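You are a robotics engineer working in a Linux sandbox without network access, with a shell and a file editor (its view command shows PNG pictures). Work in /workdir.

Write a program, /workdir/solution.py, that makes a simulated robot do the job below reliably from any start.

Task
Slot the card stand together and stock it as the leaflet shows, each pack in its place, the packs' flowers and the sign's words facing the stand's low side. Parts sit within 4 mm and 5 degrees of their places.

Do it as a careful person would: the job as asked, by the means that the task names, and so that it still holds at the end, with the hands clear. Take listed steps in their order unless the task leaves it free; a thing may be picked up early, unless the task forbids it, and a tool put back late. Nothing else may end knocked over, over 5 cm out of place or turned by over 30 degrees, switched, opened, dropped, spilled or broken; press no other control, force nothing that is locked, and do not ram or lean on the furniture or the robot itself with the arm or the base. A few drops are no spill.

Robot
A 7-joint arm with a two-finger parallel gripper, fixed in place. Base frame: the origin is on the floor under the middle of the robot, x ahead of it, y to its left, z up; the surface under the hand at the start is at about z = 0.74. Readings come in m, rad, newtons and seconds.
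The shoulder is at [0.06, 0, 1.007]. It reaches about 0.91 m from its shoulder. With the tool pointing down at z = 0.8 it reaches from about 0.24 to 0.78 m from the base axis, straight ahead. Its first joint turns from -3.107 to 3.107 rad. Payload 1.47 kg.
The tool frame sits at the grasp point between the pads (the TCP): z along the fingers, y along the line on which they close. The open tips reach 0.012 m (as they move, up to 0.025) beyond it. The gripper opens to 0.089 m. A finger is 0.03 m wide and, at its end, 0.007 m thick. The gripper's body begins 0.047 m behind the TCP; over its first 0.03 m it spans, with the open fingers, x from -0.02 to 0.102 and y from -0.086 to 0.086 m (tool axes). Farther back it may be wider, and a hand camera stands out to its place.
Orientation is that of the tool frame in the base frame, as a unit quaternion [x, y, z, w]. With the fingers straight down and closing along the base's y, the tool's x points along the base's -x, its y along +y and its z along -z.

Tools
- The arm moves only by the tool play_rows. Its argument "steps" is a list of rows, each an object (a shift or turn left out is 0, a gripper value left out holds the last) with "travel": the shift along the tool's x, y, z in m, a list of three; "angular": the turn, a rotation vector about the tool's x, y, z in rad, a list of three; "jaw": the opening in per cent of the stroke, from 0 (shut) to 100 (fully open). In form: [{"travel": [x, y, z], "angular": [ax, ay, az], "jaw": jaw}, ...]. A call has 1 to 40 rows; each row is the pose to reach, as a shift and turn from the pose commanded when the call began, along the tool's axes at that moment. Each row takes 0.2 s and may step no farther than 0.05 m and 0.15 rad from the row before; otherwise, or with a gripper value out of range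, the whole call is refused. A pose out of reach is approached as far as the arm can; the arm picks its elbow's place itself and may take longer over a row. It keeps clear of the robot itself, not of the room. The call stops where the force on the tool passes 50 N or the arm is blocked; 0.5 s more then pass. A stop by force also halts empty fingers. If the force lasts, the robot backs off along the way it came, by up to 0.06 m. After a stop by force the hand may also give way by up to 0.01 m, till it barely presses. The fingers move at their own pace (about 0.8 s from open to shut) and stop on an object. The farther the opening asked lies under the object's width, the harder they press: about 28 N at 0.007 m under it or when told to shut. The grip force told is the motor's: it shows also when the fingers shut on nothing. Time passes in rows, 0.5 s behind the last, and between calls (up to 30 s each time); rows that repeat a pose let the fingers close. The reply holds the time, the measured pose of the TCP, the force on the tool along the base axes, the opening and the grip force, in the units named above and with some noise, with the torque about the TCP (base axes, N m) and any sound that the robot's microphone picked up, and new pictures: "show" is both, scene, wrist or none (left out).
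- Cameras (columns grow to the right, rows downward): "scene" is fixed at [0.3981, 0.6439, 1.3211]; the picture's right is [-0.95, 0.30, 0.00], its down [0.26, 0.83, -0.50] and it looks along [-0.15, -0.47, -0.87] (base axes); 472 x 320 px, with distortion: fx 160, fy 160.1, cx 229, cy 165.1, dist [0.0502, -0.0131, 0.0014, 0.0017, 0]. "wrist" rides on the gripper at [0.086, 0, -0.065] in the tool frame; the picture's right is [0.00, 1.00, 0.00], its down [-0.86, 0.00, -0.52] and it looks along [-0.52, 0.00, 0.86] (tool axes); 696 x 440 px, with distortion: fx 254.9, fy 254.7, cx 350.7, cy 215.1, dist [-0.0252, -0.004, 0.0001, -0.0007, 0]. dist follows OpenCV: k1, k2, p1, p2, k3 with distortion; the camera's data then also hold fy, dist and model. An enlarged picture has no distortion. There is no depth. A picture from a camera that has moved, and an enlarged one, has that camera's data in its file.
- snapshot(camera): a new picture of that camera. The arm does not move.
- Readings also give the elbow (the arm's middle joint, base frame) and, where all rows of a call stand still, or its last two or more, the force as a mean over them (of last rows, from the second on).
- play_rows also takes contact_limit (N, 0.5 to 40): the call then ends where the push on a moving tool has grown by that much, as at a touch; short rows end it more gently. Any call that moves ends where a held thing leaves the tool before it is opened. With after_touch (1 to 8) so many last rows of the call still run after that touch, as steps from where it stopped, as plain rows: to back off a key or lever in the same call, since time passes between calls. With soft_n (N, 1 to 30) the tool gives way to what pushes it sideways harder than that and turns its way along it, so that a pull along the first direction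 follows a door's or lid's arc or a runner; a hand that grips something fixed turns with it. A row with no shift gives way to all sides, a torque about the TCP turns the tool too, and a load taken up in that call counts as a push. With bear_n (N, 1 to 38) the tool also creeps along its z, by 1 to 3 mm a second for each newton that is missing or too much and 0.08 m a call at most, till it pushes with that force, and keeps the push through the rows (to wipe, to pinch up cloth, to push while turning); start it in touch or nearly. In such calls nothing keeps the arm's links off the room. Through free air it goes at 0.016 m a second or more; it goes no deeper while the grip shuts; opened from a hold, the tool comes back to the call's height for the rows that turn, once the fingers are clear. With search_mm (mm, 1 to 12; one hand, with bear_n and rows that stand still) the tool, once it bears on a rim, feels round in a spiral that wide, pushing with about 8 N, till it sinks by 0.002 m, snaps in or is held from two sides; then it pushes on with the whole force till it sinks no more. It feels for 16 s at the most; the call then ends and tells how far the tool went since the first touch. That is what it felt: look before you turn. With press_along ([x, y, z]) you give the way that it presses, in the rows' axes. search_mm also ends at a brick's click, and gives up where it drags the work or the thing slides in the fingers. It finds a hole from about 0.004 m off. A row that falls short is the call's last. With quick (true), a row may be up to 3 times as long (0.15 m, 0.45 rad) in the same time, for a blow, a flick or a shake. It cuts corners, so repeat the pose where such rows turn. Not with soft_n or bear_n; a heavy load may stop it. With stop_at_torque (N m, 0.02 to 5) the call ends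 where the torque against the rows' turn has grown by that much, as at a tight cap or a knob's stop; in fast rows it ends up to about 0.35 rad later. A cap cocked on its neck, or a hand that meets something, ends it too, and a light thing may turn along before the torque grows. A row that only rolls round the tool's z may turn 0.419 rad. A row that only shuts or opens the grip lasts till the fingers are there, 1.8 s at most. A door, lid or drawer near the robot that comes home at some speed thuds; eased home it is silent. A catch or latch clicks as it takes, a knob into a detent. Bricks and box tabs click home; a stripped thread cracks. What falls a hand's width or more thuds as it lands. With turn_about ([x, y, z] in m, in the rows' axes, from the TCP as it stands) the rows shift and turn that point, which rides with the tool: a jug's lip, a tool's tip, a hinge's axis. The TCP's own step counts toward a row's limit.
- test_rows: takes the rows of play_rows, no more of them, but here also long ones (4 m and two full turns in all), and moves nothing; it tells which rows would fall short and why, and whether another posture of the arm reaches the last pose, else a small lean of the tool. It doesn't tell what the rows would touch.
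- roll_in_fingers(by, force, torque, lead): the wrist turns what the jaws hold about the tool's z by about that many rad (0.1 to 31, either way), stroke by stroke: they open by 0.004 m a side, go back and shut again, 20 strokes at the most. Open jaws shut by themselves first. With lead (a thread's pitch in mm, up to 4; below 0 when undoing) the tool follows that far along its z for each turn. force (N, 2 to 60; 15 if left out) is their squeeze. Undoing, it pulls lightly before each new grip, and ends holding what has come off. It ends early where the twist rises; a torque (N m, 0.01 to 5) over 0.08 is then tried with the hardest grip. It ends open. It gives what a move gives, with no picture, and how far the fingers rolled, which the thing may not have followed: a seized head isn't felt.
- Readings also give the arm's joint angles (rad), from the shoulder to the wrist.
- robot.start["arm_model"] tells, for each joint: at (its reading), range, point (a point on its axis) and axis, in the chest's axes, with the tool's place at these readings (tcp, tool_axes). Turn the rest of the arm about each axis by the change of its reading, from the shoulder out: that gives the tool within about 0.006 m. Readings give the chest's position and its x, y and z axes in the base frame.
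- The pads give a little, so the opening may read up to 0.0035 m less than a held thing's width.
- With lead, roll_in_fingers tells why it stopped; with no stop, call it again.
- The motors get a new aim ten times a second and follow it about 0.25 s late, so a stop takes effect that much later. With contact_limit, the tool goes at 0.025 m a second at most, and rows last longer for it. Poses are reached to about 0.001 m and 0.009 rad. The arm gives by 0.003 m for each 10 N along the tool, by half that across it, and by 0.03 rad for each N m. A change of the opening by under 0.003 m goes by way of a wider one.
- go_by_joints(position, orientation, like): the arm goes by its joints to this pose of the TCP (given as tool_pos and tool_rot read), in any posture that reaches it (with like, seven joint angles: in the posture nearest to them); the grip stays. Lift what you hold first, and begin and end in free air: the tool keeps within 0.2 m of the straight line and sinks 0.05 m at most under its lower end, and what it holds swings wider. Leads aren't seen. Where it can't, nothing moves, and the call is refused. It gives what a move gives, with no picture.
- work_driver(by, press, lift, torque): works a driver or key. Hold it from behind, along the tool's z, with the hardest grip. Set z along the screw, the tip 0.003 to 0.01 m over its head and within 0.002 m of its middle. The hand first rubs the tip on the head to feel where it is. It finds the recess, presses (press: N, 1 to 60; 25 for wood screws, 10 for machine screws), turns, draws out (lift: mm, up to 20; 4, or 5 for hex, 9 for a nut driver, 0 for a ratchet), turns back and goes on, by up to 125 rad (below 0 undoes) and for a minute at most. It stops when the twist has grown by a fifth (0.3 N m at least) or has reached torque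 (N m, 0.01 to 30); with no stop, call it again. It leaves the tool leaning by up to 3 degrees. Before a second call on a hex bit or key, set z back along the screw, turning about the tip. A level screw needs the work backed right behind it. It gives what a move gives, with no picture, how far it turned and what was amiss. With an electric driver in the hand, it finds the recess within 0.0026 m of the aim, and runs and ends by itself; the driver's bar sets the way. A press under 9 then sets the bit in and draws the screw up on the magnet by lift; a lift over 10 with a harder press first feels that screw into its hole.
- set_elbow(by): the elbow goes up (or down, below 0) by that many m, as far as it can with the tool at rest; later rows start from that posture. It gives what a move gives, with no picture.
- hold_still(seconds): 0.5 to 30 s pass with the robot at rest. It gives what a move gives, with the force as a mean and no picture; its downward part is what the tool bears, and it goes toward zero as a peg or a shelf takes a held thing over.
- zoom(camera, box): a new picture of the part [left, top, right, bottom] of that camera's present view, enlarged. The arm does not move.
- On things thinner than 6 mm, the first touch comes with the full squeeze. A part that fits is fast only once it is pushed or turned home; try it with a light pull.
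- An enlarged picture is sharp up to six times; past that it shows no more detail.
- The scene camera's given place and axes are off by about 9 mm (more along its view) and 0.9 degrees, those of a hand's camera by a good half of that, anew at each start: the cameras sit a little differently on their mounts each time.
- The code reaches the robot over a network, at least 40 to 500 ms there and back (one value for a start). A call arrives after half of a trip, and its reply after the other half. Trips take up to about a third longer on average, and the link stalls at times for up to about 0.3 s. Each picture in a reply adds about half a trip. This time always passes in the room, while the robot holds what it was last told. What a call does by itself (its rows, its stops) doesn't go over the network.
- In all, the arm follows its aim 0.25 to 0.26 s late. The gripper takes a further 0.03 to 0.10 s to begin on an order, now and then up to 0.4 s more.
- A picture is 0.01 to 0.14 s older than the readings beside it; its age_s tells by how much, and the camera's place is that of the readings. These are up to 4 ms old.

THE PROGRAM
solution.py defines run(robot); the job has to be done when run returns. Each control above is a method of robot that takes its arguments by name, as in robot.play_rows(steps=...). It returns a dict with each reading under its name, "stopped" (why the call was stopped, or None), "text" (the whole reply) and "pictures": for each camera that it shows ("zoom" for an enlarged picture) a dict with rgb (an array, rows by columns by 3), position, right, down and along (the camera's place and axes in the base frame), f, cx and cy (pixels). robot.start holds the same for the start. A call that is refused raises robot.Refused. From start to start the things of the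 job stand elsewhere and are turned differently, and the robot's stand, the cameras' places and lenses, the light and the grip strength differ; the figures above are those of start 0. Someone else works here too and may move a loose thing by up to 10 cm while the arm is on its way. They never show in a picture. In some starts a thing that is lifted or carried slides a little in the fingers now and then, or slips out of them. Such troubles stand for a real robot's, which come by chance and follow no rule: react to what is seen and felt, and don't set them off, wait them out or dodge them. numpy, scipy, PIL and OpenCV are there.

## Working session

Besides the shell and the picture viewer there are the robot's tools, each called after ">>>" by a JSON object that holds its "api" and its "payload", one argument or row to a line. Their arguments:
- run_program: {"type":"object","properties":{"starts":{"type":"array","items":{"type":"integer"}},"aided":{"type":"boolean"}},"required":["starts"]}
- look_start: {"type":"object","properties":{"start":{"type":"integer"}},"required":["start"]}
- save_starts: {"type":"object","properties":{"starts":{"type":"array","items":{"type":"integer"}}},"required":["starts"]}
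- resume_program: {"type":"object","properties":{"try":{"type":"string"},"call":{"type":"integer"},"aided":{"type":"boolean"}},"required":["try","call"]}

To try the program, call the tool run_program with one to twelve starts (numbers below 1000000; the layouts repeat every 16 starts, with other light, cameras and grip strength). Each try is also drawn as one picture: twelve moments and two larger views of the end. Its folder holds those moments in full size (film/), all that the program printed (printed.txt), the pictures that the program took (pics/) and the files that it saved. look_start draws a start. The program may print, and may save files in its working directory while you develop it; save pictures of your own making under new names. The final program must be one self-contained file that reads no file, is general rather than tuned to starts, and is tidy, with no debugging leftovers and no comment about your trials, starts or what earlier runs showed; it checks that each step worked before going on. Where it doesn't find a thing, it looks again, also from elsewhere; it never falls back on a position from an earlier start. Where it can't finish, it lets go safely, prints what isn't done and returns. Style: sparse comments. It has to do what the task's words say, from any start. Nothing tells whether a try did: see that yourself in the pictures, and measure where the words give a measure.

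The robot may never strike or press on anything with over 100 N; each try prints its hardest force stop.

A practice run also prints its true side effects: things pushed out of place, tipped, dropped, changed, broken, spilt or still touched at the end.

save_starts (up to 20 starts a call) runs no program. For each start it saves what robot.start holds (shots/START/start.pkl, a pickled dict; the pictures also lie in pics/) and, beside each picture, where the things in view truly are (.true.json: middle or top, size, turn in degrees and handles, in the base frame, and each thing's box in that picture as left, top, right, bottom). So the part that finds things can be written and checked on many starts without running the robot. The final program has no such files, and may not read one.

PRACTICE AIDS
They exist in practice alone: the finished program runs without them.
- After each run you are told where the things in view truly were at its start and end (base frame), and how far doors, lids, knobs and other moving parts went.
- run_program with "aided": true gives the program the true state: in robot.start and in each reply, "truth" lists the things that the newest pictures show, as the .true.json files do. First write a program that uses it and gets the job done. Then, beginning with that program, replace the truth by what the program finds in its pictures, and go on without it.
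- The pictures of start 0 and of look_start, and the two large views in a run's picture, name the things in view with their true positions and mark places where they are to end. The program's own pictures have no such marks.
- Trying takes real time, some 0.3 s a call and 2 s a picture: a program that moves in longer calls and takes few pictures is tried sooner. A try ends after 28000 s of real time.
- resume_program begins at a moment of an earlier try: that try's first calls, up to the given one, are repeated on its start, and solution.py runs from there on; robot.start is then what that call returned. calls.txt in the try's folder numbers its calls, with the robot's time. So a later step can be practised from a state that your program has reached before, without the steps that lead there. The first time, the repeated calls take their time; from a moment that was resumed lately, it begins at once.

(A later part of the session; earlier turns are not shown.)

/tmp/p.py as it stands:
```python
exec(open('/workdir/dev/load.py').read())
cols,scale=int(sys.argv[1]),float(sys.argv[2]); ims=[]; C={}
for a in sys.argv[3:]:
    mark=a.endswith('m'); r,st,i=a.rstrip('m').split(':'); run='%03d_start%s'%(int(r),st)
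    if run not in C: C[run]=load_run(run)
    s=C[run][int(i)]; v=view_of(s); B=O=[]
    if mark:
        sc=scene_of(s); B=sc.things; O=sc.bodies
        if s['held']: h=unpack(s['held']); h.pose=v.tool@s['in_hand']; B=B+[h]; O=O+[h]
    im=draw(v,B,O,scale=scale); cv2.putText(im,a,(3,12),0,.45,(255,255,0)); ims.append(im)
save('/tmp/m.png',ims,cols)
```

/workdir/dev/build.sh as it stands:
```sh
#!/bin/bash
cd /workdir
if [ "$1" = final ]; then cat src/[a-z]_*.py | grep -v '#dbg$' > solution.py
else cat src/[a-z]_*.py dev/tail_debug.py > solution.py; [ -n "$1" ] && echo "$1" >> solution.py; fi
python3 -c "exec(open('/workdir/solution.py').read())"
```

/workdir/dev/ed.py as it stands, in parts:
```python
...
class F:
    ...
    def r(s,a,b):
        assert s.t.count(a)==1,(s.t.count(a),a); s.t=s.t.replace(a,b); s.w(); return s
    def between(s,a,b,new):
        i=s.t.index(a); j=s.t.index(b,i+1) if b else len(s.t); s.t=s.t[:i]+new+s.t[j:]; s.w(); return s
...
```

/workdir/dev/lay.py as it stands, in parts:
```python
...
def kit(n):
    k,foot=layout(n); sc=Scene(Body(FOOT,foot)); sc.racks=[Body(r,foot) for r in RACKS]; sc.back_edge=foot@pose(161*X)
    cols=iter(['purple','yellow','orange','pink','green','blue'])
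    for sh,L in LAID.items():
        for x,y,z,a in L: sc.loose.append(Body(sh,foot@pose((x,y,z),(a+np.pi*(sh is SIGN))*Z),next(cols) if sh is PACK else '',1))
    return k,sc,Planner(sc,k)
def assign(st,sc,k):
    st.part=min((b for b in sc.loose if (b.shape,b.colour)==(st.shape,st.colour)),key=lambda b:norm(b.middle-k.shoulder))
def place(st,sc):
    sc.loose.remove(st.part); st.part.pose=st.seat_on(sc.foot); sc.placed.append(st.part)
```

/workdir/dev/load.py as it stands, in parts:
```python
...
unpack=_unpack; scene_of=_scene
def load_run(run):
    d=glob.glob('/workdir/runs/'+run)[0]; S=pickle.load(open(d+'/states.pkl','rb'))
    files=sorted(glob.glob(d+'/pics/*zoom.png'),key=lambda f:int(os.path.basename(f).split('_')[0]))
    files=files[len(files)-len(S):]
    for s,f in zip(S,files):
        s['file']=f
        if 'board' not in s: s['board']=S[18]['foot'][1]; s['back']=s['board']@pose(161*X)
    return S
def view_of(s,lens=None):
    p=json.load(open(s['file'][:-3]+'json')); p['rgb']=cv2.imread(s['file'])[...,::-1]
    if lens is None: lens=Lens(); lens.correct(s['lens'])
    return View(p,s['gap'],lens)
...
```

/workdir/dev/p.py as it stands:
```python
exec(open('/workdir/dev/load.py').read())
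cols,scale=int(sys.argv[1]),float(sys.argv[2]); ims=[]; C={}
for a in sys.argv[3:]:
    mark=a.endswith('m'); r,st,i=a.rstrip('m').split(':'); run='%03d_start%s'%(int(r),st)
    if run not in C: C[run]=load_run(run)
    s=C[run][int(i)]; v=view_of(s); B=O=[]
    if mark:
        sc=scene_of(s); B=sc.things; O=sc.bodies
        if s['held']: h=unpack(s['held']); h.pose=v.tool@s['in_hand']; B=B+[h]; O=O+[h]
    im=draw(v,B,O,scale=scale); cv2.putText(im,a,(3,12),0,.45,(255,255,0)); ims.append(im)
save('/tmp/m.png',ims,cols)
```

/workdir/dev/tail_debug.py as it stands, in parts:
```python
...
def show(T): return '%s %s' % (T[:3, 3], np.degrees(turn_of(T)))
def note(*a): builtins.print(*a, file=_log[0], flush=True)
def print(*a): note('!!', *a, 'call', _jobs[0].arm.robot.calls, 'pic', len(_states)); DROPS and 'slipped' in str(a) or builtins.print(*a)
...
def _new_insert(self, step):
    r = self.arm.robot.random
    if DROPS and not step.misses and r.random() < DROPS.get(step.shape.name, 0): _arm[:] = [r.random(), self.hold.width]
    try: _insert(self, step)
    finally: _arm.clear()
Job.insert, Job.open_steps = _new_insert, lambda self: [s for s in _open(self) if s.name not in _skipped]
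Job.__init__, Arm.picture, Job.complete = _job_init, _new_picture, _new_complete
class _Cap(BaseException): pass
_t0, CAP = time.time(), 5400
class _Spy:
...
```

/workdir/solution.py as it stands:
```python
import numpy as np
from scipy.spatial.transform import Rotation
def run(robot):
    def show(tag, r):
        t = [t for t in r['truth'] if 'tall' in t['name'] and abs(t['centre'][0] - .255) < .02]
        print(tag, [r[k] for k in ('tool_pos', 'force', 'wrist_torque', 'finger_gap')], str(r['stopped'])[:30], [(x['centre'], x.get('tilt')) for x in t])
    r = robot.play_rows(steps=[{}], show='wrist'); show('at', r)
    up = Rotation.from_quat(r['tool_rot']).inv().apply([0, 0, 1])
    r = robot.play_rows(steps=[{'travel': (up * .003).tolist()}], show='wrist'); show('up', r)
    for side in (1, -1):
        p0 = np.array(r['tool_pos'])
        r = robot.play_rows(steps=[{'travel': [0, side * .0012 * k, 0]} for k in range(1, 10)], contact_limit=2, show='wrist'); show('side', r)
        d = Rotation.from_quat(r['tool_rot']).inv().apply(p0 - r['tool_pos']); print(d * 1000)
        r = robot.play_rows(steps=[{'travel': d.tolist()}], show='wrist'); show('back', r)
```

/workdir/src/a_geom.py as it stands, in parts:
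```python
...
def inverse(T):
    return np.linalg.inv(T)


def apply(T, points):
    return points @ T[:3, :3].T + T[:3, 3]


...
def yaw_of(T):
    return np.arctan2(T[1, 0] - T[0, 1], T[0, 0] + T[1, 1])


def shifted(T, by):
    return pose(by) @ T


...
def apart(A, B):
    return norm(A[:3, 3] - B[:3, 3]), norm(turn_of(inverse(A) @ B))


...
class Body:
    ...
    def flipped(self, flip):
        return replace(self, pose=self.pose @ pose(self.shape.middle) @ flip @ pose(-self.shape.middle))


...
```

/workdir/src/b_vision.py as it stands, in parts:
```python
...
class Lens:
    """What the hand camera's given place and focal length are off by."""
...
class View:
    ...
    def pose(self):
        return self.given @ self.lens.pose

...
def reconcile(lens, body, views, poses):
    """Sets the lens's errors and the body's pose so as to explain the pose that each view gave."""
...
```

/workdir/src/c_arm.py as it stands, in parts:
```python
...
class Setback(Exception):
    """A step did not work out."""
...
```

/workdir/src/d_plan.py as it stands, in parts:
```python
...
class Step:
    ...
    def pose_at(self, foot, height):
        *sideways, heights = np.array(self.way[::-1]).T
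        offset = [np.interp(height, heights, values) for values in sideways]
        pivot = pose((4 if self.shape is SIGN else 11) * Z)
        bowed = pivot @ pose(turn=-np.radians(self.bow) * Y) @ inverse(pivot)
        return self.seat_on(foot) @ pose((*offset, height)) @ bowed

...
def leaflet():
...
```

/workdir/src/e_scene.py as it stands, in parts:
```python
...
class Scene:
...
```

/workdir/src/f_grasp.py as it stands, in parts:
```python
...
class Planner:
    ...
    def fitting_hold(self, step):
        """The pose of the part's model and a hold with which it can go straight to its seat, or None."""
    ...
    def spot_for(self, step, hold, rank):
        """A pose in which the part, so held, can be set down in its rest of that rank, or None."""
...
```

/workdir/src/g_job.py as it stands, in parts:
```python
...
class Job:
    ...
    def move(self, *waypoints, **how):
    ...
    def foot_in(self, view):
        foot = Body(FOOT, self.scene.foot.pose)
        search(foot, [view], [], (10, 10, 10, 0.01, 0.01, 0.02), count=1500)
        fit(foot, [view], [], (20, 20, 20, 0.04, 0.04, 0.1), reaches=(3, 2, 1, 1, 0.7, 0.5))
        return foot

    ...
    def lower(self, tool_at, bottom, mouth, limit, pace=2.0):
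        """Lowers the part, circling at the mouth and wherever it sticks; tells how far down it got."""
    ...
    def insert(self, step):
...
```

```bash
cd /workdir && cat dev/ed.py | head -20; cat dev/plan_test.py; cat /tmp/h3.py; cat dev/load.py | head -50; grep -n "def \|^class " src/e_scene.py; sed -n '/def clearance/,/def share_seen/p' src/e_scene.py | head -60
```

```text
import re
class F:
    def __init__(s,n):
        import glob
        s.p=glob.glob('/workdir/src/%s*.py'%n)[0]; s.t=open(s.p).read()
    def r(s,a,b):
        assert s.t.count(a)==1,(s.t.count(a),a); s.t=s.t.replace(a,b); s.w(); return s
    def between(s,a,b,new):
        i=s.t.index(a); j=s.t.index(b,i+1) if b else len(s.t); s.t=s.t[:i]+new+s.t[j:]; s.w(); return s
    def w(s): open(s.p,'w').write(s.t)
exec(open('/workdir/dev/lay.py').read())
rnd=np.random.default_rng(0)
for n in map(int,sys.argv[1:]):
    k,sc,pl=kit(n); out=[]; t=time.time()
    for st in leaflet():
        assign(st,sc,k); r=pl.fitting_hold(st)
        out.append('NONE' if r is None else '%d%s/%d'%(round(np.degrees(angle_between(r[1].tool[:3,2],-Z))),'m'*(r[1].grip is not GRIPS[st.shape]),r[1].opening-r[1].width+.1))
        if r:
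            st.part.pose=st.pose_at(sc.foot,60); r[1].tool=r[1].tool@pose(1.6*Z); sc.loose.remove(st.part)
            T=pl.spot_for(st,r[1],0); out[-1]+='NOSPOT' if T is None else '(%d,%d)'%tuple((inverse(sc.foot.pose)@T)[:2,3].round()); sc.loose.append(st.part)
        place(st,sc)
    print(n,*out,round(time.time()-t,1))
exec(open('/tmp/c.py').read())
for a in sys.argv[1:]:
    sc,steps,st,P=case(a); b=st.part; rel=lambda: (apply(inverse(sc.foot.pose),b.middle).round(),b.pose[2,:3].round(1))
    for n in range(6):
        t=time.time()
        if P.fitting_hold(st): print('   FIT'); break
        h=P.turning_hold(st)
        if h:
            lean=round(np.degrees(angle_between(h.on(b)[:3,2],-Z)))
            for r in range(len(RESTS[st.shape])):
                T=P.spot_for(st,h,r)
                if T is not None: break
            st.used_spots.append(T); b.pose=T; print('   turn',h.width,lean,'scoop'*(h.entry is not None),'rank',r,*rel(),round(time.time()-t),'s')
            if np.count_nonzero(RESTS[st.shape][r])>1: break
            continue
        d=P.drag_for(st); st.drags+=1
        if not d: print('   STUCK',round(time.time()-t),'s'); break
        b.pose=shifted(b.pose,d[1]); print('   drag',d[1]@sc.board.pose[:3,:3],round(time.time()-t),'s')
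        if min(gap_between(b,o) for o in sc.bodies if o is not b)>3:
            n_=b.pose[:3,:3]@b.shape.basis[2]; b.pose=pose(b.middle)@turning(n_*np.sign(n_[2]),Z)@pose(-b.middle)@b.pose; b.pose=shifted(b.pose,(sc.level+MAT_TOP-b.corners[:,2].min())*Z)
import pickle,time,sys,numpy as np
np.set_printoptions(precision=2,suppress=True,linewidth=170)
import glob
for f in sorted(glob.glob('/workdir/src/[a-z]_*.py')):
    exec(open(f).read())
exec(open('/workdir/dev/tail_debug.py').read()); print=note=builtins.print; Job.__init__=_init; Arm.picture=_picture
def draw(view,bodies,others=None,floor=-1e9,scale=1):
    im=cv2.resize(view.rgb.astype(np.uint8),None,fx=scale,fy=scale,interpolation=cv2.INTER_CUBIC)
    for b in bodies:
        s=Sighting(b,view,others or bodies,floor)
        for p in view.project(apply(b.pose,s.points)):
            cv2.circle(im,tuple(np.rint(((p+.5)*scale-.5)*16).astype(int)),12,(255,0,0),-1,cv2.LINE_AA,4)
    return im
def save(name,ims,cols):
    h=max(i.shape[0] for i in ims);w=max(i.shape[1] for i in ims)
    out=np.zeros((h*((len(ims)+cols-1)//cols),w*cols,3),np.uint8)
    for k,i in enumerate(ims): out[k//cols*h:k//cols*h+i.shape[0],k%cols*w:k%cols*w+i.shape[1]]=i
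    cv2.imwrite(name,out[...,::-1])
def show(T): return '%s %s'%(T[:3,3],np.degrees(turn_of(T)))
import json,os
SH={s.name:s for s in (FOOT,SIDE,SHELF,TALL_PANEL,LOW_PANEL,DIVIDER,PACK,SIGN)}
unpack=_unpack; scene_of=_scene
def load_run(run):
    d=glob.glob('/workdir/runs/'+run)[0]; S=pickle.load(open(d+'/states.pkl','rb'))
    files=sorted(glob.glob(d+'/pics/*zoom.png'),key=lambda f:int(os.path.basename(f).split('_')[0]))
    files=files[len(files)-len(S):]
    for s,f in zip(S,files):
        s['file']=f
        if 'board' not in s: s['board']=S[18]['foot'][1]; s['back']=s['board']@pose(161*X)
    return S
def view_of(s,lens=None):
    p=json.load(open(s['file'][:-3]+'json')); p['rgb']=cv2.imread(s['file'])[...,::-1]
    if lens is None: lens=Lens(); lens.correct(s['lens'])
    return View(p,s['gap'],lens)
KL=np.array([1,1,1,1e3,1e3,1e3,1e3])
16:def gap_between(body, other):
22:def carry(bodies, move):
27:def face_points(x, ys, zs):
31:class Scene:
32:    def __init__(self, foot):
37:    def stand(self):
41:    def things(self):
45:    def bodies(self):
49:    def level(self):
53:    def top(self):
58:    def off_mat(self, points):
61:    def ground(self, points, stray=None):
72:    def clearance(self, points, ignored=None, enough=12.0):
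84:    def lift_needed(self, points, berth):
96:    def share_seen(self, body, eye):
101:    def find_board(self, views):
107:    def rack_top(self, shape):
110:    def refit(self, body, views):
113:    def locate_near(self, shape, T, views):
120:    def find_racked(self, shape, count, edges, views):
137:    def mat_tint(self, views):
141:    def balance_white(self, views):
144:    def share_printed(self, body, views, side, ys, zs):
156:    def lettering(self, sign, views):
161:    def print_agrees(self, body, views):
170:    def orient(self, body, views, flips):
182:    def hue_of(self, pack, views):
191:    def name_packs(self, views):
202:    def follow(self, bodies, views, held=(), far=False):
208:        def adjust(method, riders, *arguments, **options):
234:    def relocate(self, views, held=()):
245:    def measure(self, body, views, reach):
258:    def settle(self, body):
266:    def could_rest(self, body, slack):
271:    def unexplained(self, views, known, colour):
275:    def regions(self, place, reach):
277:        def around(centre):
285:    def find_strays(self, shape, colour, place, views):
    def clearance(self, points, ignored=None, enough=12.0):
        least = min(enough, (points[:, 2] - self.ground(points, ignored)).min())
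        points = points[points[:, 2] < self.top + enough]
        for body in self.bodies:
            if body is not ignored and least > 0:
                low, high = body.corners.min(0) - least, body.corners.max(0) + least
                near = points
                for axis in (2, 1, 0):
                    near = near[(near[:, axis] > low[axis]) & (near[:, axis] < high[axis])]
                least = body.distance(near).min(initial=least)
        return least

    def lift_needed(self, points, berth):
        """How far the points must rise to pass over all that is within the berth of them."""
        floor = self.ground(points).clip(self.level + 15) if self.racks else self.top
        lift = (floor - points[:, 2]).max()
        for body in self.bodies:
            centre, sizes, angle = cv2.minAreaRect(body.corners[:, :2].astype(np.float32))
            q = apply(inverse(pose((*centre, 0), np.radians(angle) * Z)), points)
            near = (abs(q[:, :2]) < np.array(sizes) / 2 + berth).all(1)
            if near.any():
                lift = max(lift, body.corners[:, 2].max() - points[near, 2].min())
        return lift

    def share_seen(self, body, eye):
```

```bash
cd /workdir && python3 - <<'E'
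import sys; sys.path.insert(0,'dev')
from ed import F
g=F('g')
g.r('''    def set_down(self, step):
''','''    def lower_into_rack(self, spot):
        """A part that has slid in the fingers stops early, but if it is in the slot it is held from the side."""
        def tool_at(height, aside):
            return shifted(spot, height * Z) @ pose(aside * X) @ self.hold.tool

        for x in (0, 2, -2, 4, -4):
            stop = self.lower(partial(tool_at, aside=x), -3, np.inf, 6)
            if stop < 14:
                return
            play = 4 + 0.1 * (self.arm.aim[2, 3] - self.scene.level)
            self.move(tool_at(stop + 3, x), pace=3, rest=1)
            free = self.move(tool_at(stop + 3, x + play), pace=1.2, limit=2, rest=1)
            note('  feel', free, play, show(inverse(spot) @ self.held.pose))  #dbg
            self.move(tool_at(stop + 3, x), tool_at(stop + 1, x), pace=3, rest=1)
            if not free:
                return
        raise Setback('it does not go into the rack')

    def set_down(self, step):
''')
g.between('''
        def tool_at(height, aside=0):
''','''        note('  set',''','''        rest = spot @ self.hold.tool
        self.move(shifted(rest, (self.arm.aim - rest)[2, 3] * Z), rest=0)
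        if apply(spot, step.shape.corners)[:, 2].min() > self.scene.level:
            self.lower_into_rack(spot)
        else:
            self.move(shifted(rest, -3 * Z), pace=2.5, limit=6 if self.hold.width < 8 else 3, rest=1)
''')
E
sed -n '/def set_down/,/def drag_clear/p' src/g_job.py; cat dev/lay.py; sed -n '56,71p' src/e_scene.py
```

```text
    def set_down(self, step):
        for rank in range(len(RESTS[step.shape])):
            spot = self.planner.spot_for(step, self.hold, rank)
            if spot is not None:
                break
        else:
            step.used_spots.clear()
            raise Setback('there is no room to set it down')
        note('  spot', show(inverse(self.scene.foot.pose) @ spot))  #dbg
        step.used_spots.append(spot)
        self.travel(spot @ self.hold.tool)
        self.measure_in_hand()
        rest = spot @ self.hold.tool
        self.move(shifted(rest, (self.arm.aim - rest)[2, 3] * Z), rest=0)
        if apply(spot, step.shape.corners)[:, 2].min() > self.scene.level:
            self.lower_into_rack(spot)
        else:
            self.move(shifted(rest, -3 * Z), pace=2.5, limit=6 if self.hold.width < 8 else 3, rest=1)
        note('  set', show(inverse(spot) @ self.held.pose), self.arm.reply['force'])  #dbg
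        if apart(spot, self.held.pose)[0] > 40:
            raise Setback('something is in the way')
        if rank == 0:
            step.used_spots.pop()
        self.release(spot, 3.2, self.hold.opening - self.hold.width)

    def drag_clear(self, step):
exec(open('/workdir/dev/load.py').read())
def layout(n):
    s=pickle.load(open(f'/workdir/shots/{n}/start.pkl','rb'))
    th=[]
    for c in ('scene','wrist'): th+=json.load(open(f'/workdir/shots/{n}/pics/000_{c}.true.json'))['things']
    f=[t for t in th if 'low panel' in t['name']][0]
    c=np.array(f['centre'])*1000; yaw=np.radians(f['yaw'])+np.pi/2
    if heading(yaw)@c<0: yaw+=np.pi
    foot=pose(c,yaw*Z)@pose((-13,-280,-31.5))
    return Kinematics(s),foot
LAID={SIDE:[(68,-152,1,0),(68,-198,1,np.pi)],DIVIDER:[(-131,y,2,0) for y in(-150,-195,-240)],SIGN:[(-78,-340,1,0)],
 PACK:[(x,y,1,0) for x in(10,64,120) for y in(-272,-367)],TALL_PANEL:[(x,280,1,0) for x in(50,87,124)],LOW_PANEL:[(13,280,1,0)],SHELF:[(x,280,6,0) for x in(-40,-86,-132)]}
def kit(n):
    k,foot=layout(n); sc=Scene(Body(FOOT,foot)); sc.racks=[Body(r,foot) for r in RACKS]; sc.back_edge=foot@pose(161*X)
    cols=iter(['purple','yellow','orange','pink','green','blue'])
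    for sh,L in LAID.items():
        for x,y,z,a in L: sc.loose.append(Body(sh,foot@pose((x,y,z),(a+np.pi*(sh is SIGN))*Z),next(cols) if sh is PACK else '',1))
    return k,sc,Planner(sc,k)
def assign(st,sc,k):
    st.part=min((b for b in sc.loose if (b.shape,b.colour)==(st.shape,st.colour)),key=lambda b:norm(b.middle-k.shoulder))
def place(st,sc):
    sc.loose.remove(st.part); st.part.pose=st.seat_on(sc.foot); sc.placed.append(st.part)
    # ---- room

    def off_mat(self, points):
        return (abs(apply(inverse(self.board.pose), points) - BOARD.middle) - BOARD.size / 2)[:, :2].max(1)

    def ground(self, points, stray=None):
        """The height of the mat, the table, the sloping leaflet behind them, or unknown things far off.

        A stray part shows that the table is free as far out as it lies.
        """
        beyond, behind = self.off_mat(points), apply(inverse(self.back_edge), points)[:, 0]
        rise = np.maximum(1.45 * behind, 0.8 * (beyond - 80))
        if stray:
            rise -= (self.ground(stray.corners) - stray.corners[:, 2]).max(initial=0)
        return self.level + np.where(beyond < 0, MAT_TOP, TABLE_TOP + rise.clip(0, 260)) - 1
```

```bash
cd /workdir && tail -1 runs/030_start227/solution.py; python3 - <<'E'
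p='/workdir/dev/tail_debug.py'; t=open(p).read()
t=t.replace('''    r = self.arm.robot.random
''','''    r = self.arm.robot.random
    if not step.misses and r.random() < FAKE.get(step.shape.name, 0):
        off = (r.choice([0, 0, 3.0]), 0, -r.uniform(15, 24)); note('FAKE', off)
        self.move(shifted(self.arm.aim, 30 * Z)); self.hold.tool = pose(off) @ self.hold.tool
        raise Setback('fake slide')
''').replace("_t0, CAP = time.time(), 5400","_t0, CAP, FAKE = time.time(), 5400, {}")
open(p,'w').write(t)
E
dev/build.sh "FAKE={'tall panel':.5,'low panel':1,'sign':1}; UNTIL='front divider'; CAP=2400"
```

```text
DROPS={'side':.2,'shelf':.17,'tall panel':.12,'low panel':.15,'divider':.2,'pack':.17,'sign':.15}; CAP=4800
```

>>> {"api": "run_program", "payload": {
  "starts": [400,406,411],
  "aided": true
}}

```text
start 400: the program ran to its end; ended at 796 s after 409 calls; force stops 0; side effects: none; picture: runs/034_start400/film.png
truly, at the start (base frame, m): stepped side middle [0.571, 0.313, 0.819], turned 45.0 degrees; stepped side middle [0.603, 0.281, 0.819], turned -135.0 degrees; low panel middle [0.226, 0.58, 0.782], turned -45.0 degrees; tall panel middle [0.252, 0.606, 0.797], turned -45.0 degrees; tall panel middle [0.279, 0.632, 0.797], turned -45.0 degrees; tall panel middle [0.305, 0.658, 0.797], turned -45.0 degrees; stand shelf middle [0.189, 0.542, 0.761], turned -44.0 degrees; divider middle [0.429, 0.174, 0.782], turned 45.0 degrees; stand shelf middle [0.156, 0.51, 0.761], turned -47.0 degrees; divider middle [0.46, 0.142, 0.782], turned 45.0 degrees; stand shelf middle [0.124, 0.477, 0.761], turned -44.0 degrees; divider middle [0.492, 0.11, 0.782], turned 45.0 degrees; pink card pack middle [0.721, 0.159, 0.804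], turned -45.0 degrees; green card pack middle [0.692, 0.265, 0.804], turned -45.0 degrees; yellow card pack middle [0.682, 0.12, 0.804], turned -45.0 degrees; blue card pack middle [0.759, 0.198, 0.804], turned -45.0 degrees
truly, at the end (base frame, m): stepped side middle [0.356, 0.432, 0.82], turned 45.0 degrees; stepped side middle [0.475, 0.313, 0.82], turned 45.0 degrees; low panel middle [0.388, 0.345, 0.801], turned -45.0 degrees; tall panel middle [0.406, 0.363, 0.816], turned -45.0 degrees; tall panel middle [0.425, 0.381, 0.846], turned -45.0 degrees; tall panel middle [0.443, 0.4, 0.876], turned -45.0 degrees; stand shelf middle [0.434, 0.39, 0.859], turned -45.0 degrees; divider middle [0.429, 0.174, 0.782], turned 45.0 degrees; stand shelf middle [0.415, 0.372, 0.829], turned -45.0 degrees; divider middle [0.46, 0.142, 0.782], turned 45.0 degrees; stand shelf middle [0.397, 0.354, 0.799], turned -45.0 degrees; divider middle [0.492, 0.11, 0.782], turned 45.0 degrees; pink card pack middle [0.721, 0.159, 0.804], turned -45.0 degrees; green card pack middle [0.692, 0.265, 0.804], turned -45.0 degrees; yellow card pack middle [0.682, 0.12, 0.804], turned -45.0 degrees; blue card pack middle [0.759, 0.198, 0.804], turned -45.0 degrees
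front tall panel: fake slide
front tall panel: it slipped out of the fingers
middle tall panel: it is not where it was
back tall panel: fake slide
back tall panel: it has slid in the fingers
low panel: fake slide
Stopped: until.
Not done: front divider, middle divider, back divider, pink pack, green pack, yellow pack, blue pack, purple pack, orange pack, sign.
real 889 cpu 80

start 406: the program ran to its end; ended at 747 s after 399 calls; force stops 0; side effects: none; picture: runs/034_start406/film.png
truly, at the start (base frame, m): stepped side middle [0.571, 0.384, 0.819], turned 45.0 degrees; stepped side middle [0.603, 0.351, 0.819], turned -135.0 degrees; low panel middle [0.226, 0.651, 0.782], turned -45.0 degrees; tall panel middle [0.252, 0.677, 0.797], turned -45.0 degrees; tall panel middle [0.279, 0.703, 0.797], turned -45.0 degrees; tall panel middle [0.305, 0.729, 0.797], turned -45.0 degrees; stand shelf middle [0.189, 0.613, 0.761], turned -44.0 degrees; divider middle [0.429, 0.245, 0.782], turned 45.0 degrees; stand shelf middle [0.156, 0.581, 0.761], turned -47.0 degrees; divider middle [0.46, 0.213, 0.782], turned 45.0 degrees; stand shelf middle [0.124, 0.548, 0.761], turned -44.0 degrees; divider middle [0.492, 0.181, 0.782], turned 45.0 degrees; pink card pack middle [0.721, 0.23, 0.804], turned -45.0 degrees; green card pack middle [0.692, 0.336, 0.804], turned -45.0 degrees; yellow card pack middle [0.682, 0.191, 0.804], turned -45.0 degrees; blue card pack middle [0.759, 0.269, 0.804], turned -45.0 degrees
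truly, at the end (base frame, m): stepped side middle [0.355, 0.504, 0.82], turned 45.0 degrees; stepped side middle [0.475, 0.385, 0.82], turned 45.0 degrees; low panel middle [0.387, 0.417, 0.801], turned -45.0 degrees; tall panel middle [0.406, 0.435, 0.816], turned -45.0 degrees; tall panel middle [0.425, 0.454, 0.846], turned -45.0 degrees; tall panel middle [0.443, 0.472, 0.876], turned -45.0 degrees; stand shelf middle [0.433, 0.463, 0.859], turned -45.0 degrees; divider middle [0.429, 0.245, 0.782], turned 45.0 degrees; stand shelf middle [0.415, 0.445, 0.829], turned -45.0 degrees; divider middle [0.46, 0.213, 0.782], turned 45.0 degrees; stand shelf middle [0.397, 0.426, 0.799], turned -45.0 degrees; divider middle [0.492, 0.181, 0.782], turned 45.0 degrees; pink card pack middle [0.721, 0.23, 0.804], turned -45.0 degrees; green card pack middle [0.692, 0.336, 0.804], turned -45.0 degrees; yellow card pack middle [0.682, 0.191, 0.804], turned -45.0 degrees; blue card pack middle [0.759, 0.269, 0.804], turned -45.0 degrees
finding the kit: the foot was not seen well enough
front tall panel: fake slide
back tall panel: fake slide
low panel: fake slide
Stopped: until.
Not done: front divider, middle divider, back divider, pink pack, green pack, yellow pack, blue pack, purple pack, orange pack, sign.
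real 867 cpu 55

start 411: the program ran to its end; ended at 555 s after 286 calls; force stops 0; side effects: none; picture: runs/034_start411/film.png
truly, at the start (base frame, m): stepped side middle [0.525, -0.182, 0.819], turned 0.0 degrees; stepped side middle [0.525, -0.228, 0.819], turned -180.0 degrees; low panel middle [0.47, 0.25, 0.782], turned -90.0 degrees; tall panel middle [0.507, 0.25, 0.797], turned -90.0 degrees; tall panel middle [0.544, 0.25, 0.797], turned -90.0 degrees; tall panel middle [0.581, 0.25, 0.797], turned -90.0 degrees; stand shelf middle [0.417, 0.25, 0.761], turned -89.0 degrees; divider middle [0.326, -0.18, 0.782], turned 0.0 degrees; stand shelf middle [0.371, 0.25, 0.761], turned -92.0 degrees; divider middle [0.326, -0.225, 0.782], turned 0.0 degrees; stand shelf middle [0.325, 0.25, 0.761], turned -89.0 degrees; divider middle [0.326, -0.27, 0.782], turned 0.0 degrees; pink card pack middle [0.522, -0.397, 0.804], turned -90.0 degrees; green card pack middle [0.577, -0.302, 0.804], turned -90.0 degrees; yellow card pack middle [0.467, -0.397, 0.804], turned -90.0 degrees; blue card pack middle [0.577, -0.397, 0.804], turned -90.0 degrees
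truly, at the end (base frame, m): stepped side middle [0.457, 0.054, 0.82], turned 0.0 degrees; stepped side middle [0.457, -0.114, 0.82], turned 0.0 degrees; low panel middle [0.47, 0.25, 0.782], turned -90.0 degrees; tall panel middle [0.554, -0.03, 0.761], turned -90.0 degrees; tall panel middle [0.544, 0.25, 0.797], turned -90.0 degrees; tall panel middle [0.581, 0.25, 0.797], turned -90.0 degrees; stand shelf middle [0.483, -0.03, 0.859], turned -90.0 degrees; divider middle [0.326, -0.18, 0.782], turned 0.0 degrees; stand shelf middle [0.457, -0.029, 0.829], turned -90.0 degrees; divider middle [0.326, -0.225, 0.782], turned 0.0 degrees; stand shelf middle [0.431, -0.03, 0.799], turned -90.0 degrees; divider middle [0.326, -0.27, 0.782], turned 0.0 degrees; pink card pack middle [0.522, -0.397, 0.804], turned -90.0 degrees; green card pack middle [0.577, -0.302, 0.804], turned -90.0 degrees; yellow card pack middle [0.467, -0.397, 0.804], turned -90.0 degrees; blue card pack middle [0.577, -0.397, 0.804], turned -90.0 degrees
front tall panel: fake slide
front tall panel: something is in the way
front tall panel: something is in the way
front tall panel: something is in the way
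front tall panel: something is in the way
front tall panel: it slipped out of the fingers
front tall panel: the hand cannot get hold of it
front tall panel: the hand cannot get hold of it
front tall panel: the hand cannot get hold of it
front tall panel: the hand cannot get hold of it
Stopped: the front tall panel could not be put in its place.
Not done: front tall panel, middle tall panel, back tall panel, low panel, front divider, middle divider, back divider, pink pack, green pack, yellow pack, blue pack, purple pack, orange pack, sign.
real 695 cpu 100
```

```bash
cd /workdir && for s in 400 406 411; do echo == $s; sed -n '/^front tall/,$p' runs/034_start$s/log.txt | grep -E 'FAKE|feel|spot|  set|!!|SLIP|stuck' | cut -c1-130 | head -42; done; grep 'foot views' runs/034_start406/log.txt
```

```text
== 400
FAKE (0.0, 0, -18.167262379698148)
!! front tall panel: fake slide call 163 pic 60
  spot [ 49.69 280.28   1.38] [0.   0.   0.07]
!! front tall panel: it slipped out of the fingers call 169 pic 62
  spot [101.17   0.83  -1.5 ] [0.   0.   0.22]
  set [0.7  0.95 0.11] [ 0.28 -0.07 -0.1 ] [-0.1, 0.2, 0.7]
!! middle tall panel: it is not where it was call 235 pic 80
FAKE (0.0, 0, -22.96536967548945)
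!! back tall panel: fake slide call 281 pic 96
  spot [123.22 280.52   1.07] [0.   0.   0.18]
  stuck 23.4
  feel False 13.85428746175918 [ 0.93 -0.99 25.87] [-0.28  0.2  -0.  ]
  set [-0.38  0.02 25.47] [ 0.29 -0.23  0.08] [0.2, -0.2, -0.4]
    TRUE SLIP tall panel [-0.04 -0.13 -5.92] 0
!! back tall panel: it has slid in the fingers call 307 pic 101
  spot [ 49.75 279.83   1.19] [0.   0.   0.02]
  stuck 5.7
  set [0.57 0.88 6.19] [-0.03  0.01  0.17] [-1.7, 0.3, 2.2]
FAKE (3.0, 0, -23.46659688710101)
!! low panel: fake slide call 354 pic 114
  spot [ 12.39 279.92   1.21] [0.   0.   0.12]
  stuck 40.4
  feel True 13.270642719055605 [12.63 -0.34 43.41] [ 0.03 -0.05  0.02]
  feel True 13.287795270902336 [15.24 -0.39 43.13] [-0.1   0.27  0.02]
  stuck 23.5
  feel False 11.567958402920556 [-1.87  2.56 24.31] [ 0.03 -0.05 -0.08]
  set [-2.08  0.65 24.01] [ 0.03 -0.05 -0.08] [0.1, -0.3, -0.2]
!! Stopped: until. call 408 pic 127
!! Not done: front divider, middle divider, back divider, pink pack, green pack, yellow pack, blue pack, purple pack, orange pack,
== 406
FAKE (3.0, 0, -21.776370782033524)
!! front tall panel: fake slide call 191 pic 68
  spot [ 50.78 278.91   1.14] [-0.   0.  -0.2]
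  stuck 39.1
  feel True 15.252195980384933 [15.05 -0.27 41.43] [-0.02  0.13 -0.07]
  feel True 15.23508291172741 [17.65 -1.22 42.73] [ 0.05 -0.06 -0.22]
  feel True 15.257033026220336 [12.4  -0.83 41.46] [-0.36 -0.01 -0.06]
  feel True 15.236965266894641 [18.56  0.35 41.87] [0.19 0.19 0.05]
  stuck 22.0
  feel False 13.572289970268775 [-2.04 -0.02 23.6 ] [-0.32  0.49  0.05]
  set [-3.41  0.4  24.54] [ 0.11 -0.21 -0.04] [0.2, 0.0, 0.1]
FAKE (0.0, 0, -22.000532834802076)
!! back tall panel: fake slide call 288 pic 91
  spot [ 50.36 278.96   1.15] [-0.    0.   -0.15]
  stuck 22.5
  feel False 13.252210571658656 [ 0.69  0.71 24.46] [-0.09  0.02  0.02]
  set [-0.46 -0.54 24.75] [-0.13 -0.16  0.07] [0.5, 1.2, -0.8]
FAKE (0.0, 0, -22.7478369351885)
!! low panel: fake slide call 349 pic 107
  spot [ 11.98 279.19   1.13] [-0.    0.    0.08]
  stuck 22.6
  feel False 11.472823988299092 [ 0.81  0.3  25.42] [-0.06  0.11  0.07]
  set [-0.77  0.17 24.31] [ 0.03 -0.1   0.07] [1.2, 1.0, 0.3]
!! Stopped: until. call 398 pic 120
!! Not done: front divider, middle divider, back divider, pink pack, green pack, yellow pack, blue pack, purple pack, orange pack,
== 411
FAKE (0.0, 0, -17.62815854568067)
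!! front tall panel: fake slide call 164 pic 60
  spot [ 49.47 279.44   0.64] [ 0.   -0.   -0.14]
  feel True 17.52482366763079 [17.34 -0.14 60.64] [-0.01  0.07  0.04]
  feel True 17.5402850482522 [18.93  0.01 60.18] [-0.34  0.09 -0.04]
  feel True 17.54783075201192 [14.91  0.15 60.92] [-0.17 -0.44  0.1 ]
  stuck 41.0
  feel False 15.853925804839776 [ 7.95 -0.45 44.63] [-0.09 -0.13 -0.17]
  set [ 3.25  0.55 41.13] [-0.09 -0.13 -0.17] [0.1, -1.2, 0.1]
!! front tall panel: something is in the way call 185 pic 61
  spot [ 49.97 280.12   0.49] [ -0.    -0.   179.96]
  stuck 58.2
  stuck 41.1
  feel False 15.886518638492408 [ 6.85  0.2  43.36] [-0.08 -0.03 -0.3 ]
  set [-0.18  0.09 42.25] [-0.16 -0.21  0.16] [-0.2, -0.1, 0.2]
!! front tall panel: something is in the way call 199 pic 63
  spot [100.67  41.96  -1.5 ] [ -0.    -0.   179.91]
  set [-0.37 -0.49 40.6 ] [0.08 0.06 0.05] [0.2, -0.2, 0.3]
!! front tall panel: something is in the way call 205 pic 64
  spot [100.83  -0.11  -1.5 ] [   0.      0.   -179.97]
  set [-0.67 -1.06 40.61] [-0.4   0.08 -0.02] [0.0, 0.1, 1.4]
!! front tall panel: something is in the way call 211 pic 65
  spot [101.05  -0.06  -1.5 ] [ 0.   -0.    0.02]
!! front tall panel: it slipped out of the fingers call 215 pic 66
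!! front tall panel: the hand cannot get hold of it call 251 pic 77
!! front tall panel: the hand cannot get hold of it call 263 pic 81
!! front tall panel: the hand cannot get hold of it call 275 pic 85
!! front tall panel: the hand cannot get hold of it call 285 pic 89
!! Stopped: the front tall panel could not be put in its place. call 285 pic 89
!! Not done: front tall panel, middle tall panel, back tall panel, low panel, front divider, middle divider, back divider, pink pa
foot views [0.71, 0.61, 0.63, 0.87, 0.6]
foot views [0.94, 0.97, 0.97, 0.94, 0.96]
```

View /workdir/runs/034_start411/film.png

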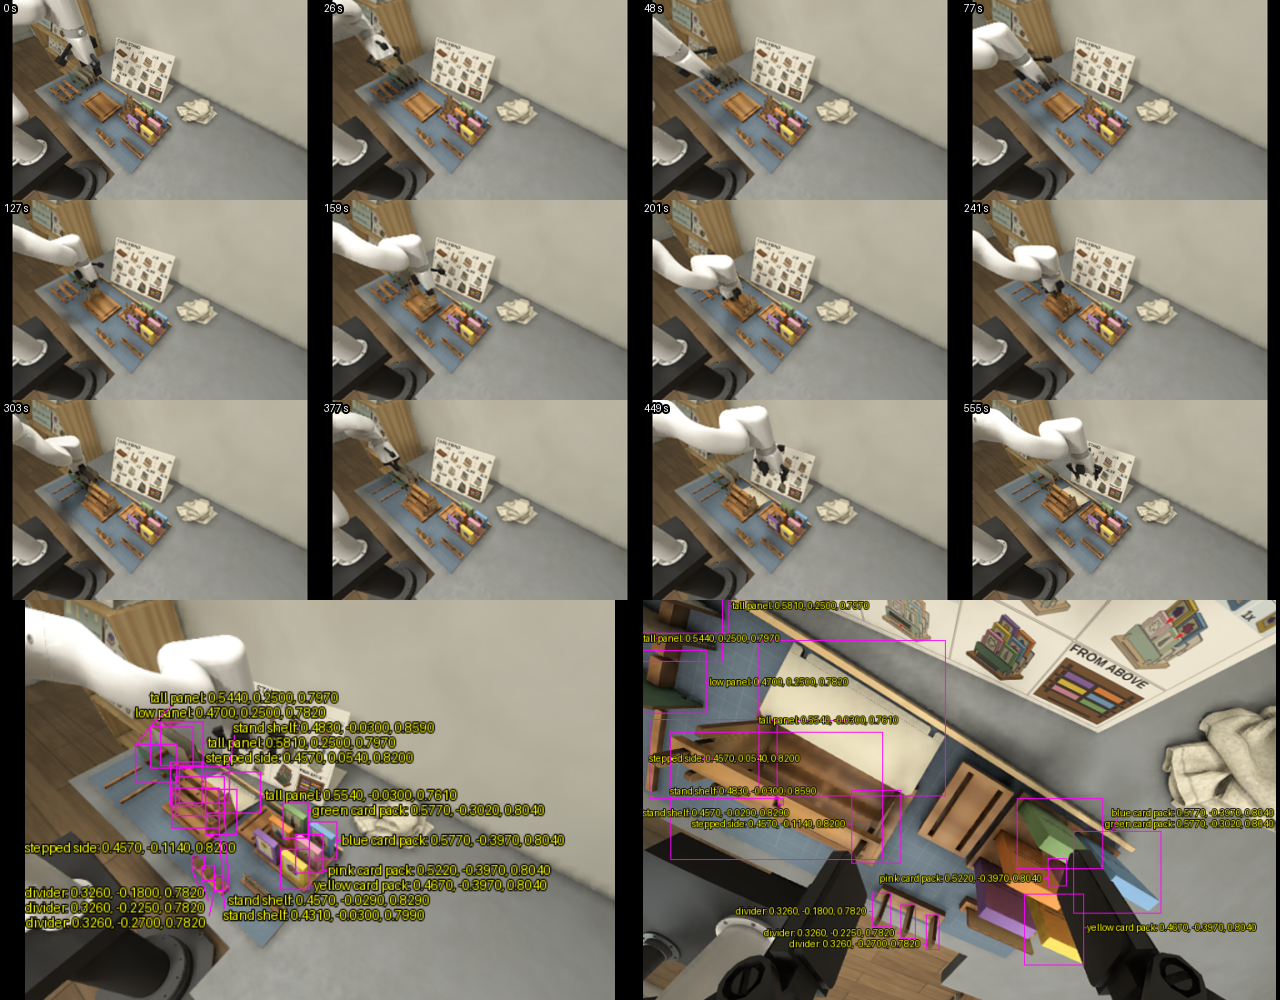

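```bash
cd /workdir && cat > /tmp/f1.py <<'E'
exec(open('/workdir/dev/load.py').read())
S=load_run('034_start406'); true=S[30]['foot'][1]
for i in range(0,9):
    s=S[i]; print(i,s['who'][-2:], 'foot' in s and (show(inverse(true)@s['foot'][1]),round(s['foot'][3],2)))
E
python3 /tmp/f1.py; python3 dev/p.py 3 0.6 34:406:0 34:406:1m 34:406:2m; grep -h 'foot views' runs/0[23]*/log.txt | awk '{m=1; for(i=3;i<=NF;i++){gsub(/[\[\],]/,"",$i); if($i+0<m)m=$i+0}; printf "%s ", m}'; grep -n 'SURE' src/*.py | head -2
```

```text
0 ['find_kit', 'find_foot'] False
1 ['find_kit', 'find_foot'] False
2 ['find_kit', 'find_foot'] False
3 ['study_foot', 'look_at'] ('[-22.26   4.97  -9.38] [  1.01  -0.68 179.78]', 0.92)
4 ['study_foot', 'look_at'] ('[-22.26   4.97  -9.38] [  1.01  -0.68 179.78]', 0.92)
5 ['study_foot', 'look_at'] ('[-22.26   4.97  -9.38] [  1.01  -0.68 179.78]', 0.92)
6 ['study_foot', 'look_at'] ('[-22.26   4.97  -9.38] [  1.01  -0.68 179.78]', 0.92)
7 ['study_foot', 'look_at'] ('[-22.26   4.97  -9.38] [  1.01  -0.68 179.78]', 0.92)
8 ['find_kit', 'find_foot'] ('[-22.26   4.97  -9.38] [  1.01  -0.68 179.78]', 0.92)
0.94 0.94 0.91 0.93 0.94 0.94 0.91 0.92 0.92 0.93 0.91 0.93 0.94 0.95 0.93 0.93 0.93 0.94 0.94 0.94 0.95 0.93 0.93 0.95 0.6 0.91 0.92 0.91 0.94 0.93 0.92 0.92 0.94 0.94 0.93 0.93 0.92 0.91 0.94 0.93 0.95 0.94 0.93 0.93 0.94 0.94 0.92 0.93 0.94 0.93 0.91 0.95 0.6 0.94 0.92 src/e_scene.py:13:SURE, LIKELY = 0.75, 0.62
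src/e_scene.py:229:        seen = support > (SURE if far else LIKELY)Traceback (most recent call last):
  File "/workdir/dev/p.py", line 8, in <module>
    sc=scene_of(s); B=sc.things; O=sc.bodies
  File "<string>", line 24, in _scene
KeyError: 'foot'
```

View /tmp/m.png

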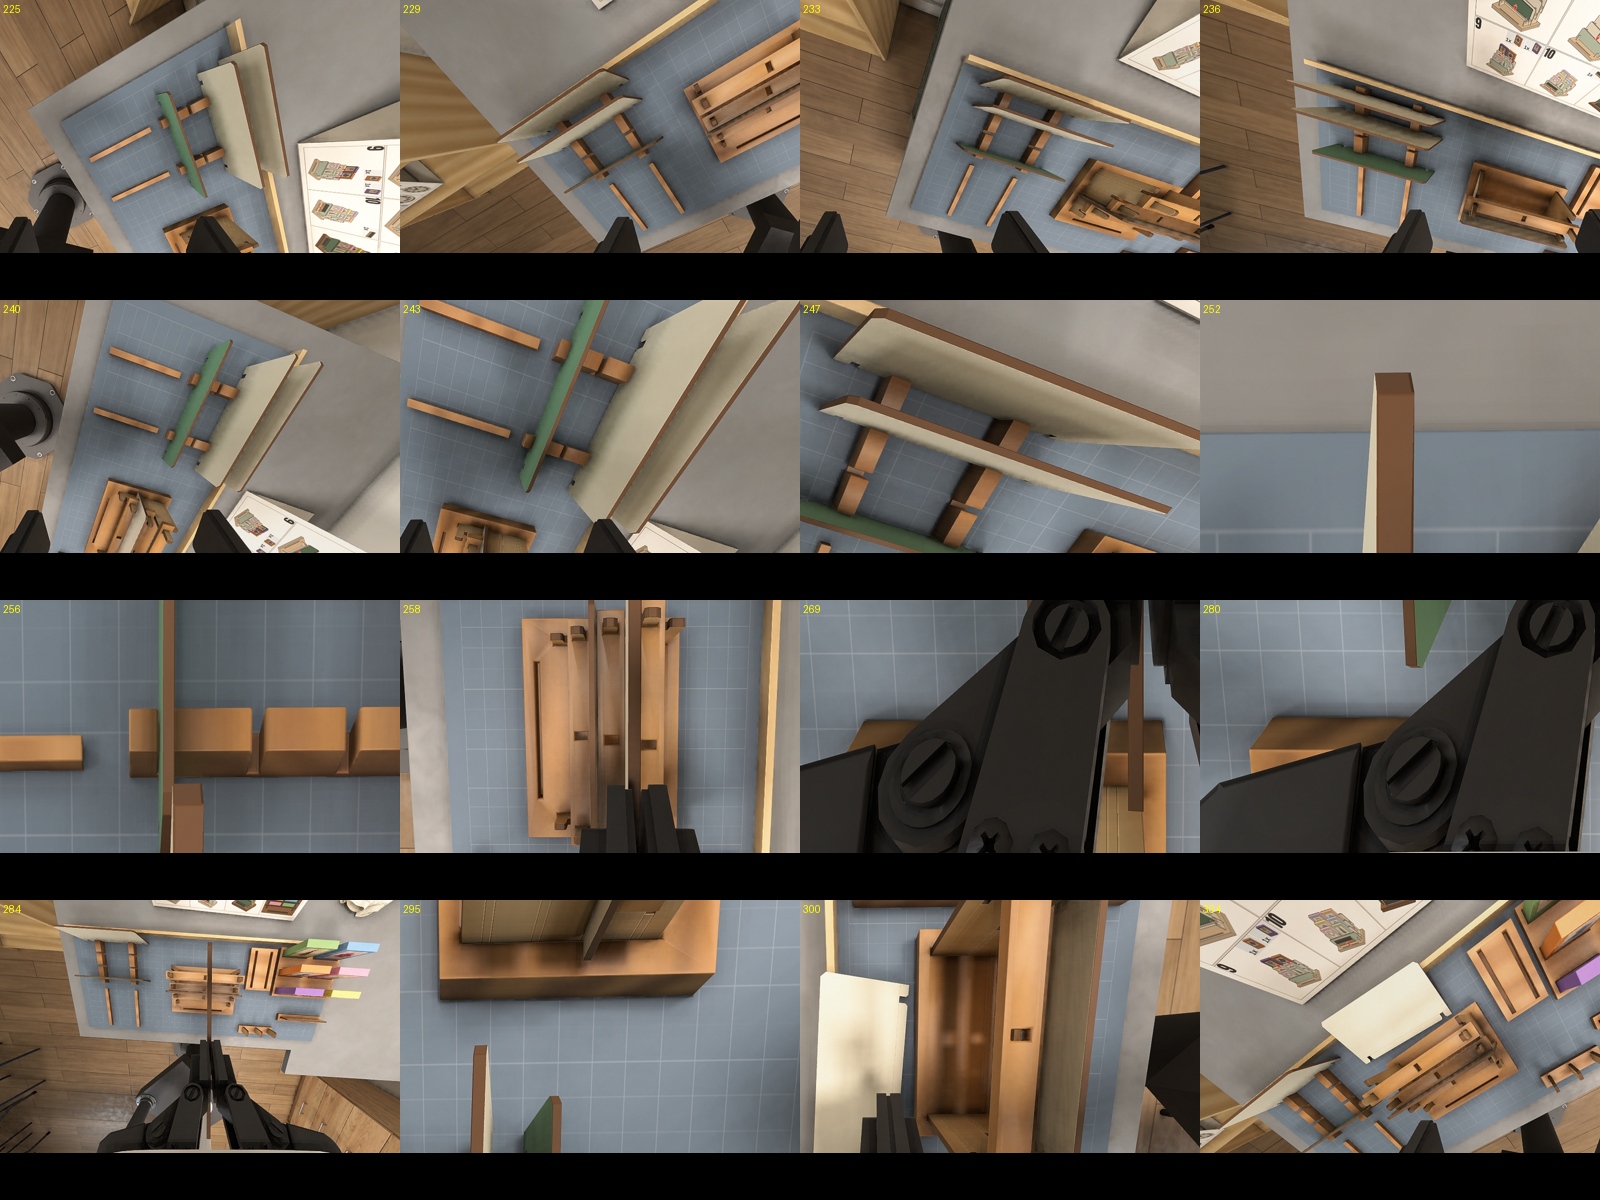

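```bash
cd /workdir && sed -n '/^def reconcile/,/^def calibrate/p' src/b_vision.py | head -24; python3 - <<'E'
import sys; sys.path.insert(0,'dev')
from ed import F
g=F('g')
g.r('''    def foot_in(self, view):
        foot = Body(FOOT, self.scene.foot.pose)
''','''    def foot_in(self, view, flip=FLIPS[0]):
        foot = Body(FOOT, self.scene.foot.pose).flipped(flip)
''')
g.r('''        fits = {view: self.foot_in(view) for view in overview + views}
''','''        fits = max(({view: self.foot_in(view, flip) for view in overview + views} for flip in FLIPS[:2]),
                   key=lambda found: sum(body.support for body in found.values()))
''')
g.r('''        reconcile(self.arm.lens, foot, views, [fits[view].pose for view in views])
''','''        foot.pose = fits[views[0]].pose
        reconcile(self.arm.lens, foot, views, [fits[view].pose for view in views])
''')
f=F('f')
f.r('''            turn = apart(corner @ rest, body.pose)[1]
''','''            turn, ample = apart(corner @ rest, body.pose)[1], max(36, 1.3 * height)
''').r('min(least, 36), T))','min(least, ample), T))')
E
cat > /tmp/f2.py <<'E'
exec(open('/workdir/dev/lay.py').read())
S=load_run('034_start406'); true=S[30]['foot'][1]
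j=Job.__new__(Job); j.scene=Scene(unpack(S[3]['foot'])); lens=Lens(); V=[view_of(S[i],lens) for i in range(3,8)]
for flip in FLIPS[:2]: print([round(j.foot_in(v,flip).support,2) for v in V])
for n in (200,203,214,204):
    k,sc,pl=kit(n); out=[]
    for st in leaflet():
        assign(st,sc,k)
        if st.shape in (TALL_PANEL,SIDE) or st.name in('pink pack','orange pack'):
            r=pl.fitting_hold(st); st.part.pose=st.pose_at(sc.foot,60); sc.loose.remove(st.part); pl.slots=lambda *a: []
            T=pl.spot_for(st,r[1],0); out.append(st.shape.name[:4]+('NOSPOT' if T is None else '(%d,%d,%d)'%(*(inverse(sc.foot.pose)@T)[:2,3].round(),np.degrees(yaw_of(inverse(sc.foot.pose)@T))))); sc.loose.append(st.part)
        place(st,sc)
    print(n,*out)
E
python3 /tmp/f2.py
```

```text
def reconcile(lens, body, views, poses):
    """Sets the lens's errors and the body's pose so as to explain the pose that each view gave."""
    corners, first = body.shape.corners, body.pose
    seen = [view.project(apply(T, corners)) for view, T in zip(views, poses)]

    def misfit(x):
        lens.correct(x[:7].copy())
        body.pose = first @ pose(x[7:10], x[10:])
        return np.r_[np.ravel([view.project(body.corners) for view in views]) - np.ravel(seen),
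                     0.1 * x[:7] / LENS_SPREAD]

    misfit(least_squares(misfit, np.zeros(13), x_scale='jac').x)


def calibrate(lens, bodies, views, floors, reaches):
[0.71, 0.61, 0.63, 0.87, 0.6]
[0.94, 0.97, 0.97, 0.94, 0.95]
200 side(3,140,0) side(101,-42,90) tall(101,0,0) tall(101,0,0) tall(101,0,0) pack(-53,168,90) pack(-67,-182,0)
203 side(3,140,0) side(101,-42,90) tall(101,0,0) tall(101,0,0) tall(101,0,0) pack(-53,168,90) pack(-67,-182,0)
214 side(3,140,0) side(101,-42,90) tall(101,0,0) tall(101,0,0) tall(101,0,0) pack(-53,168,90) pack(-67,-182,0)
204 side(3,140,0) side(101,-42,90) tall(101,0,0) tall(101,0,0) tall(101,0,0) pack(-53,168,90) pack(-67,-182,0)
```

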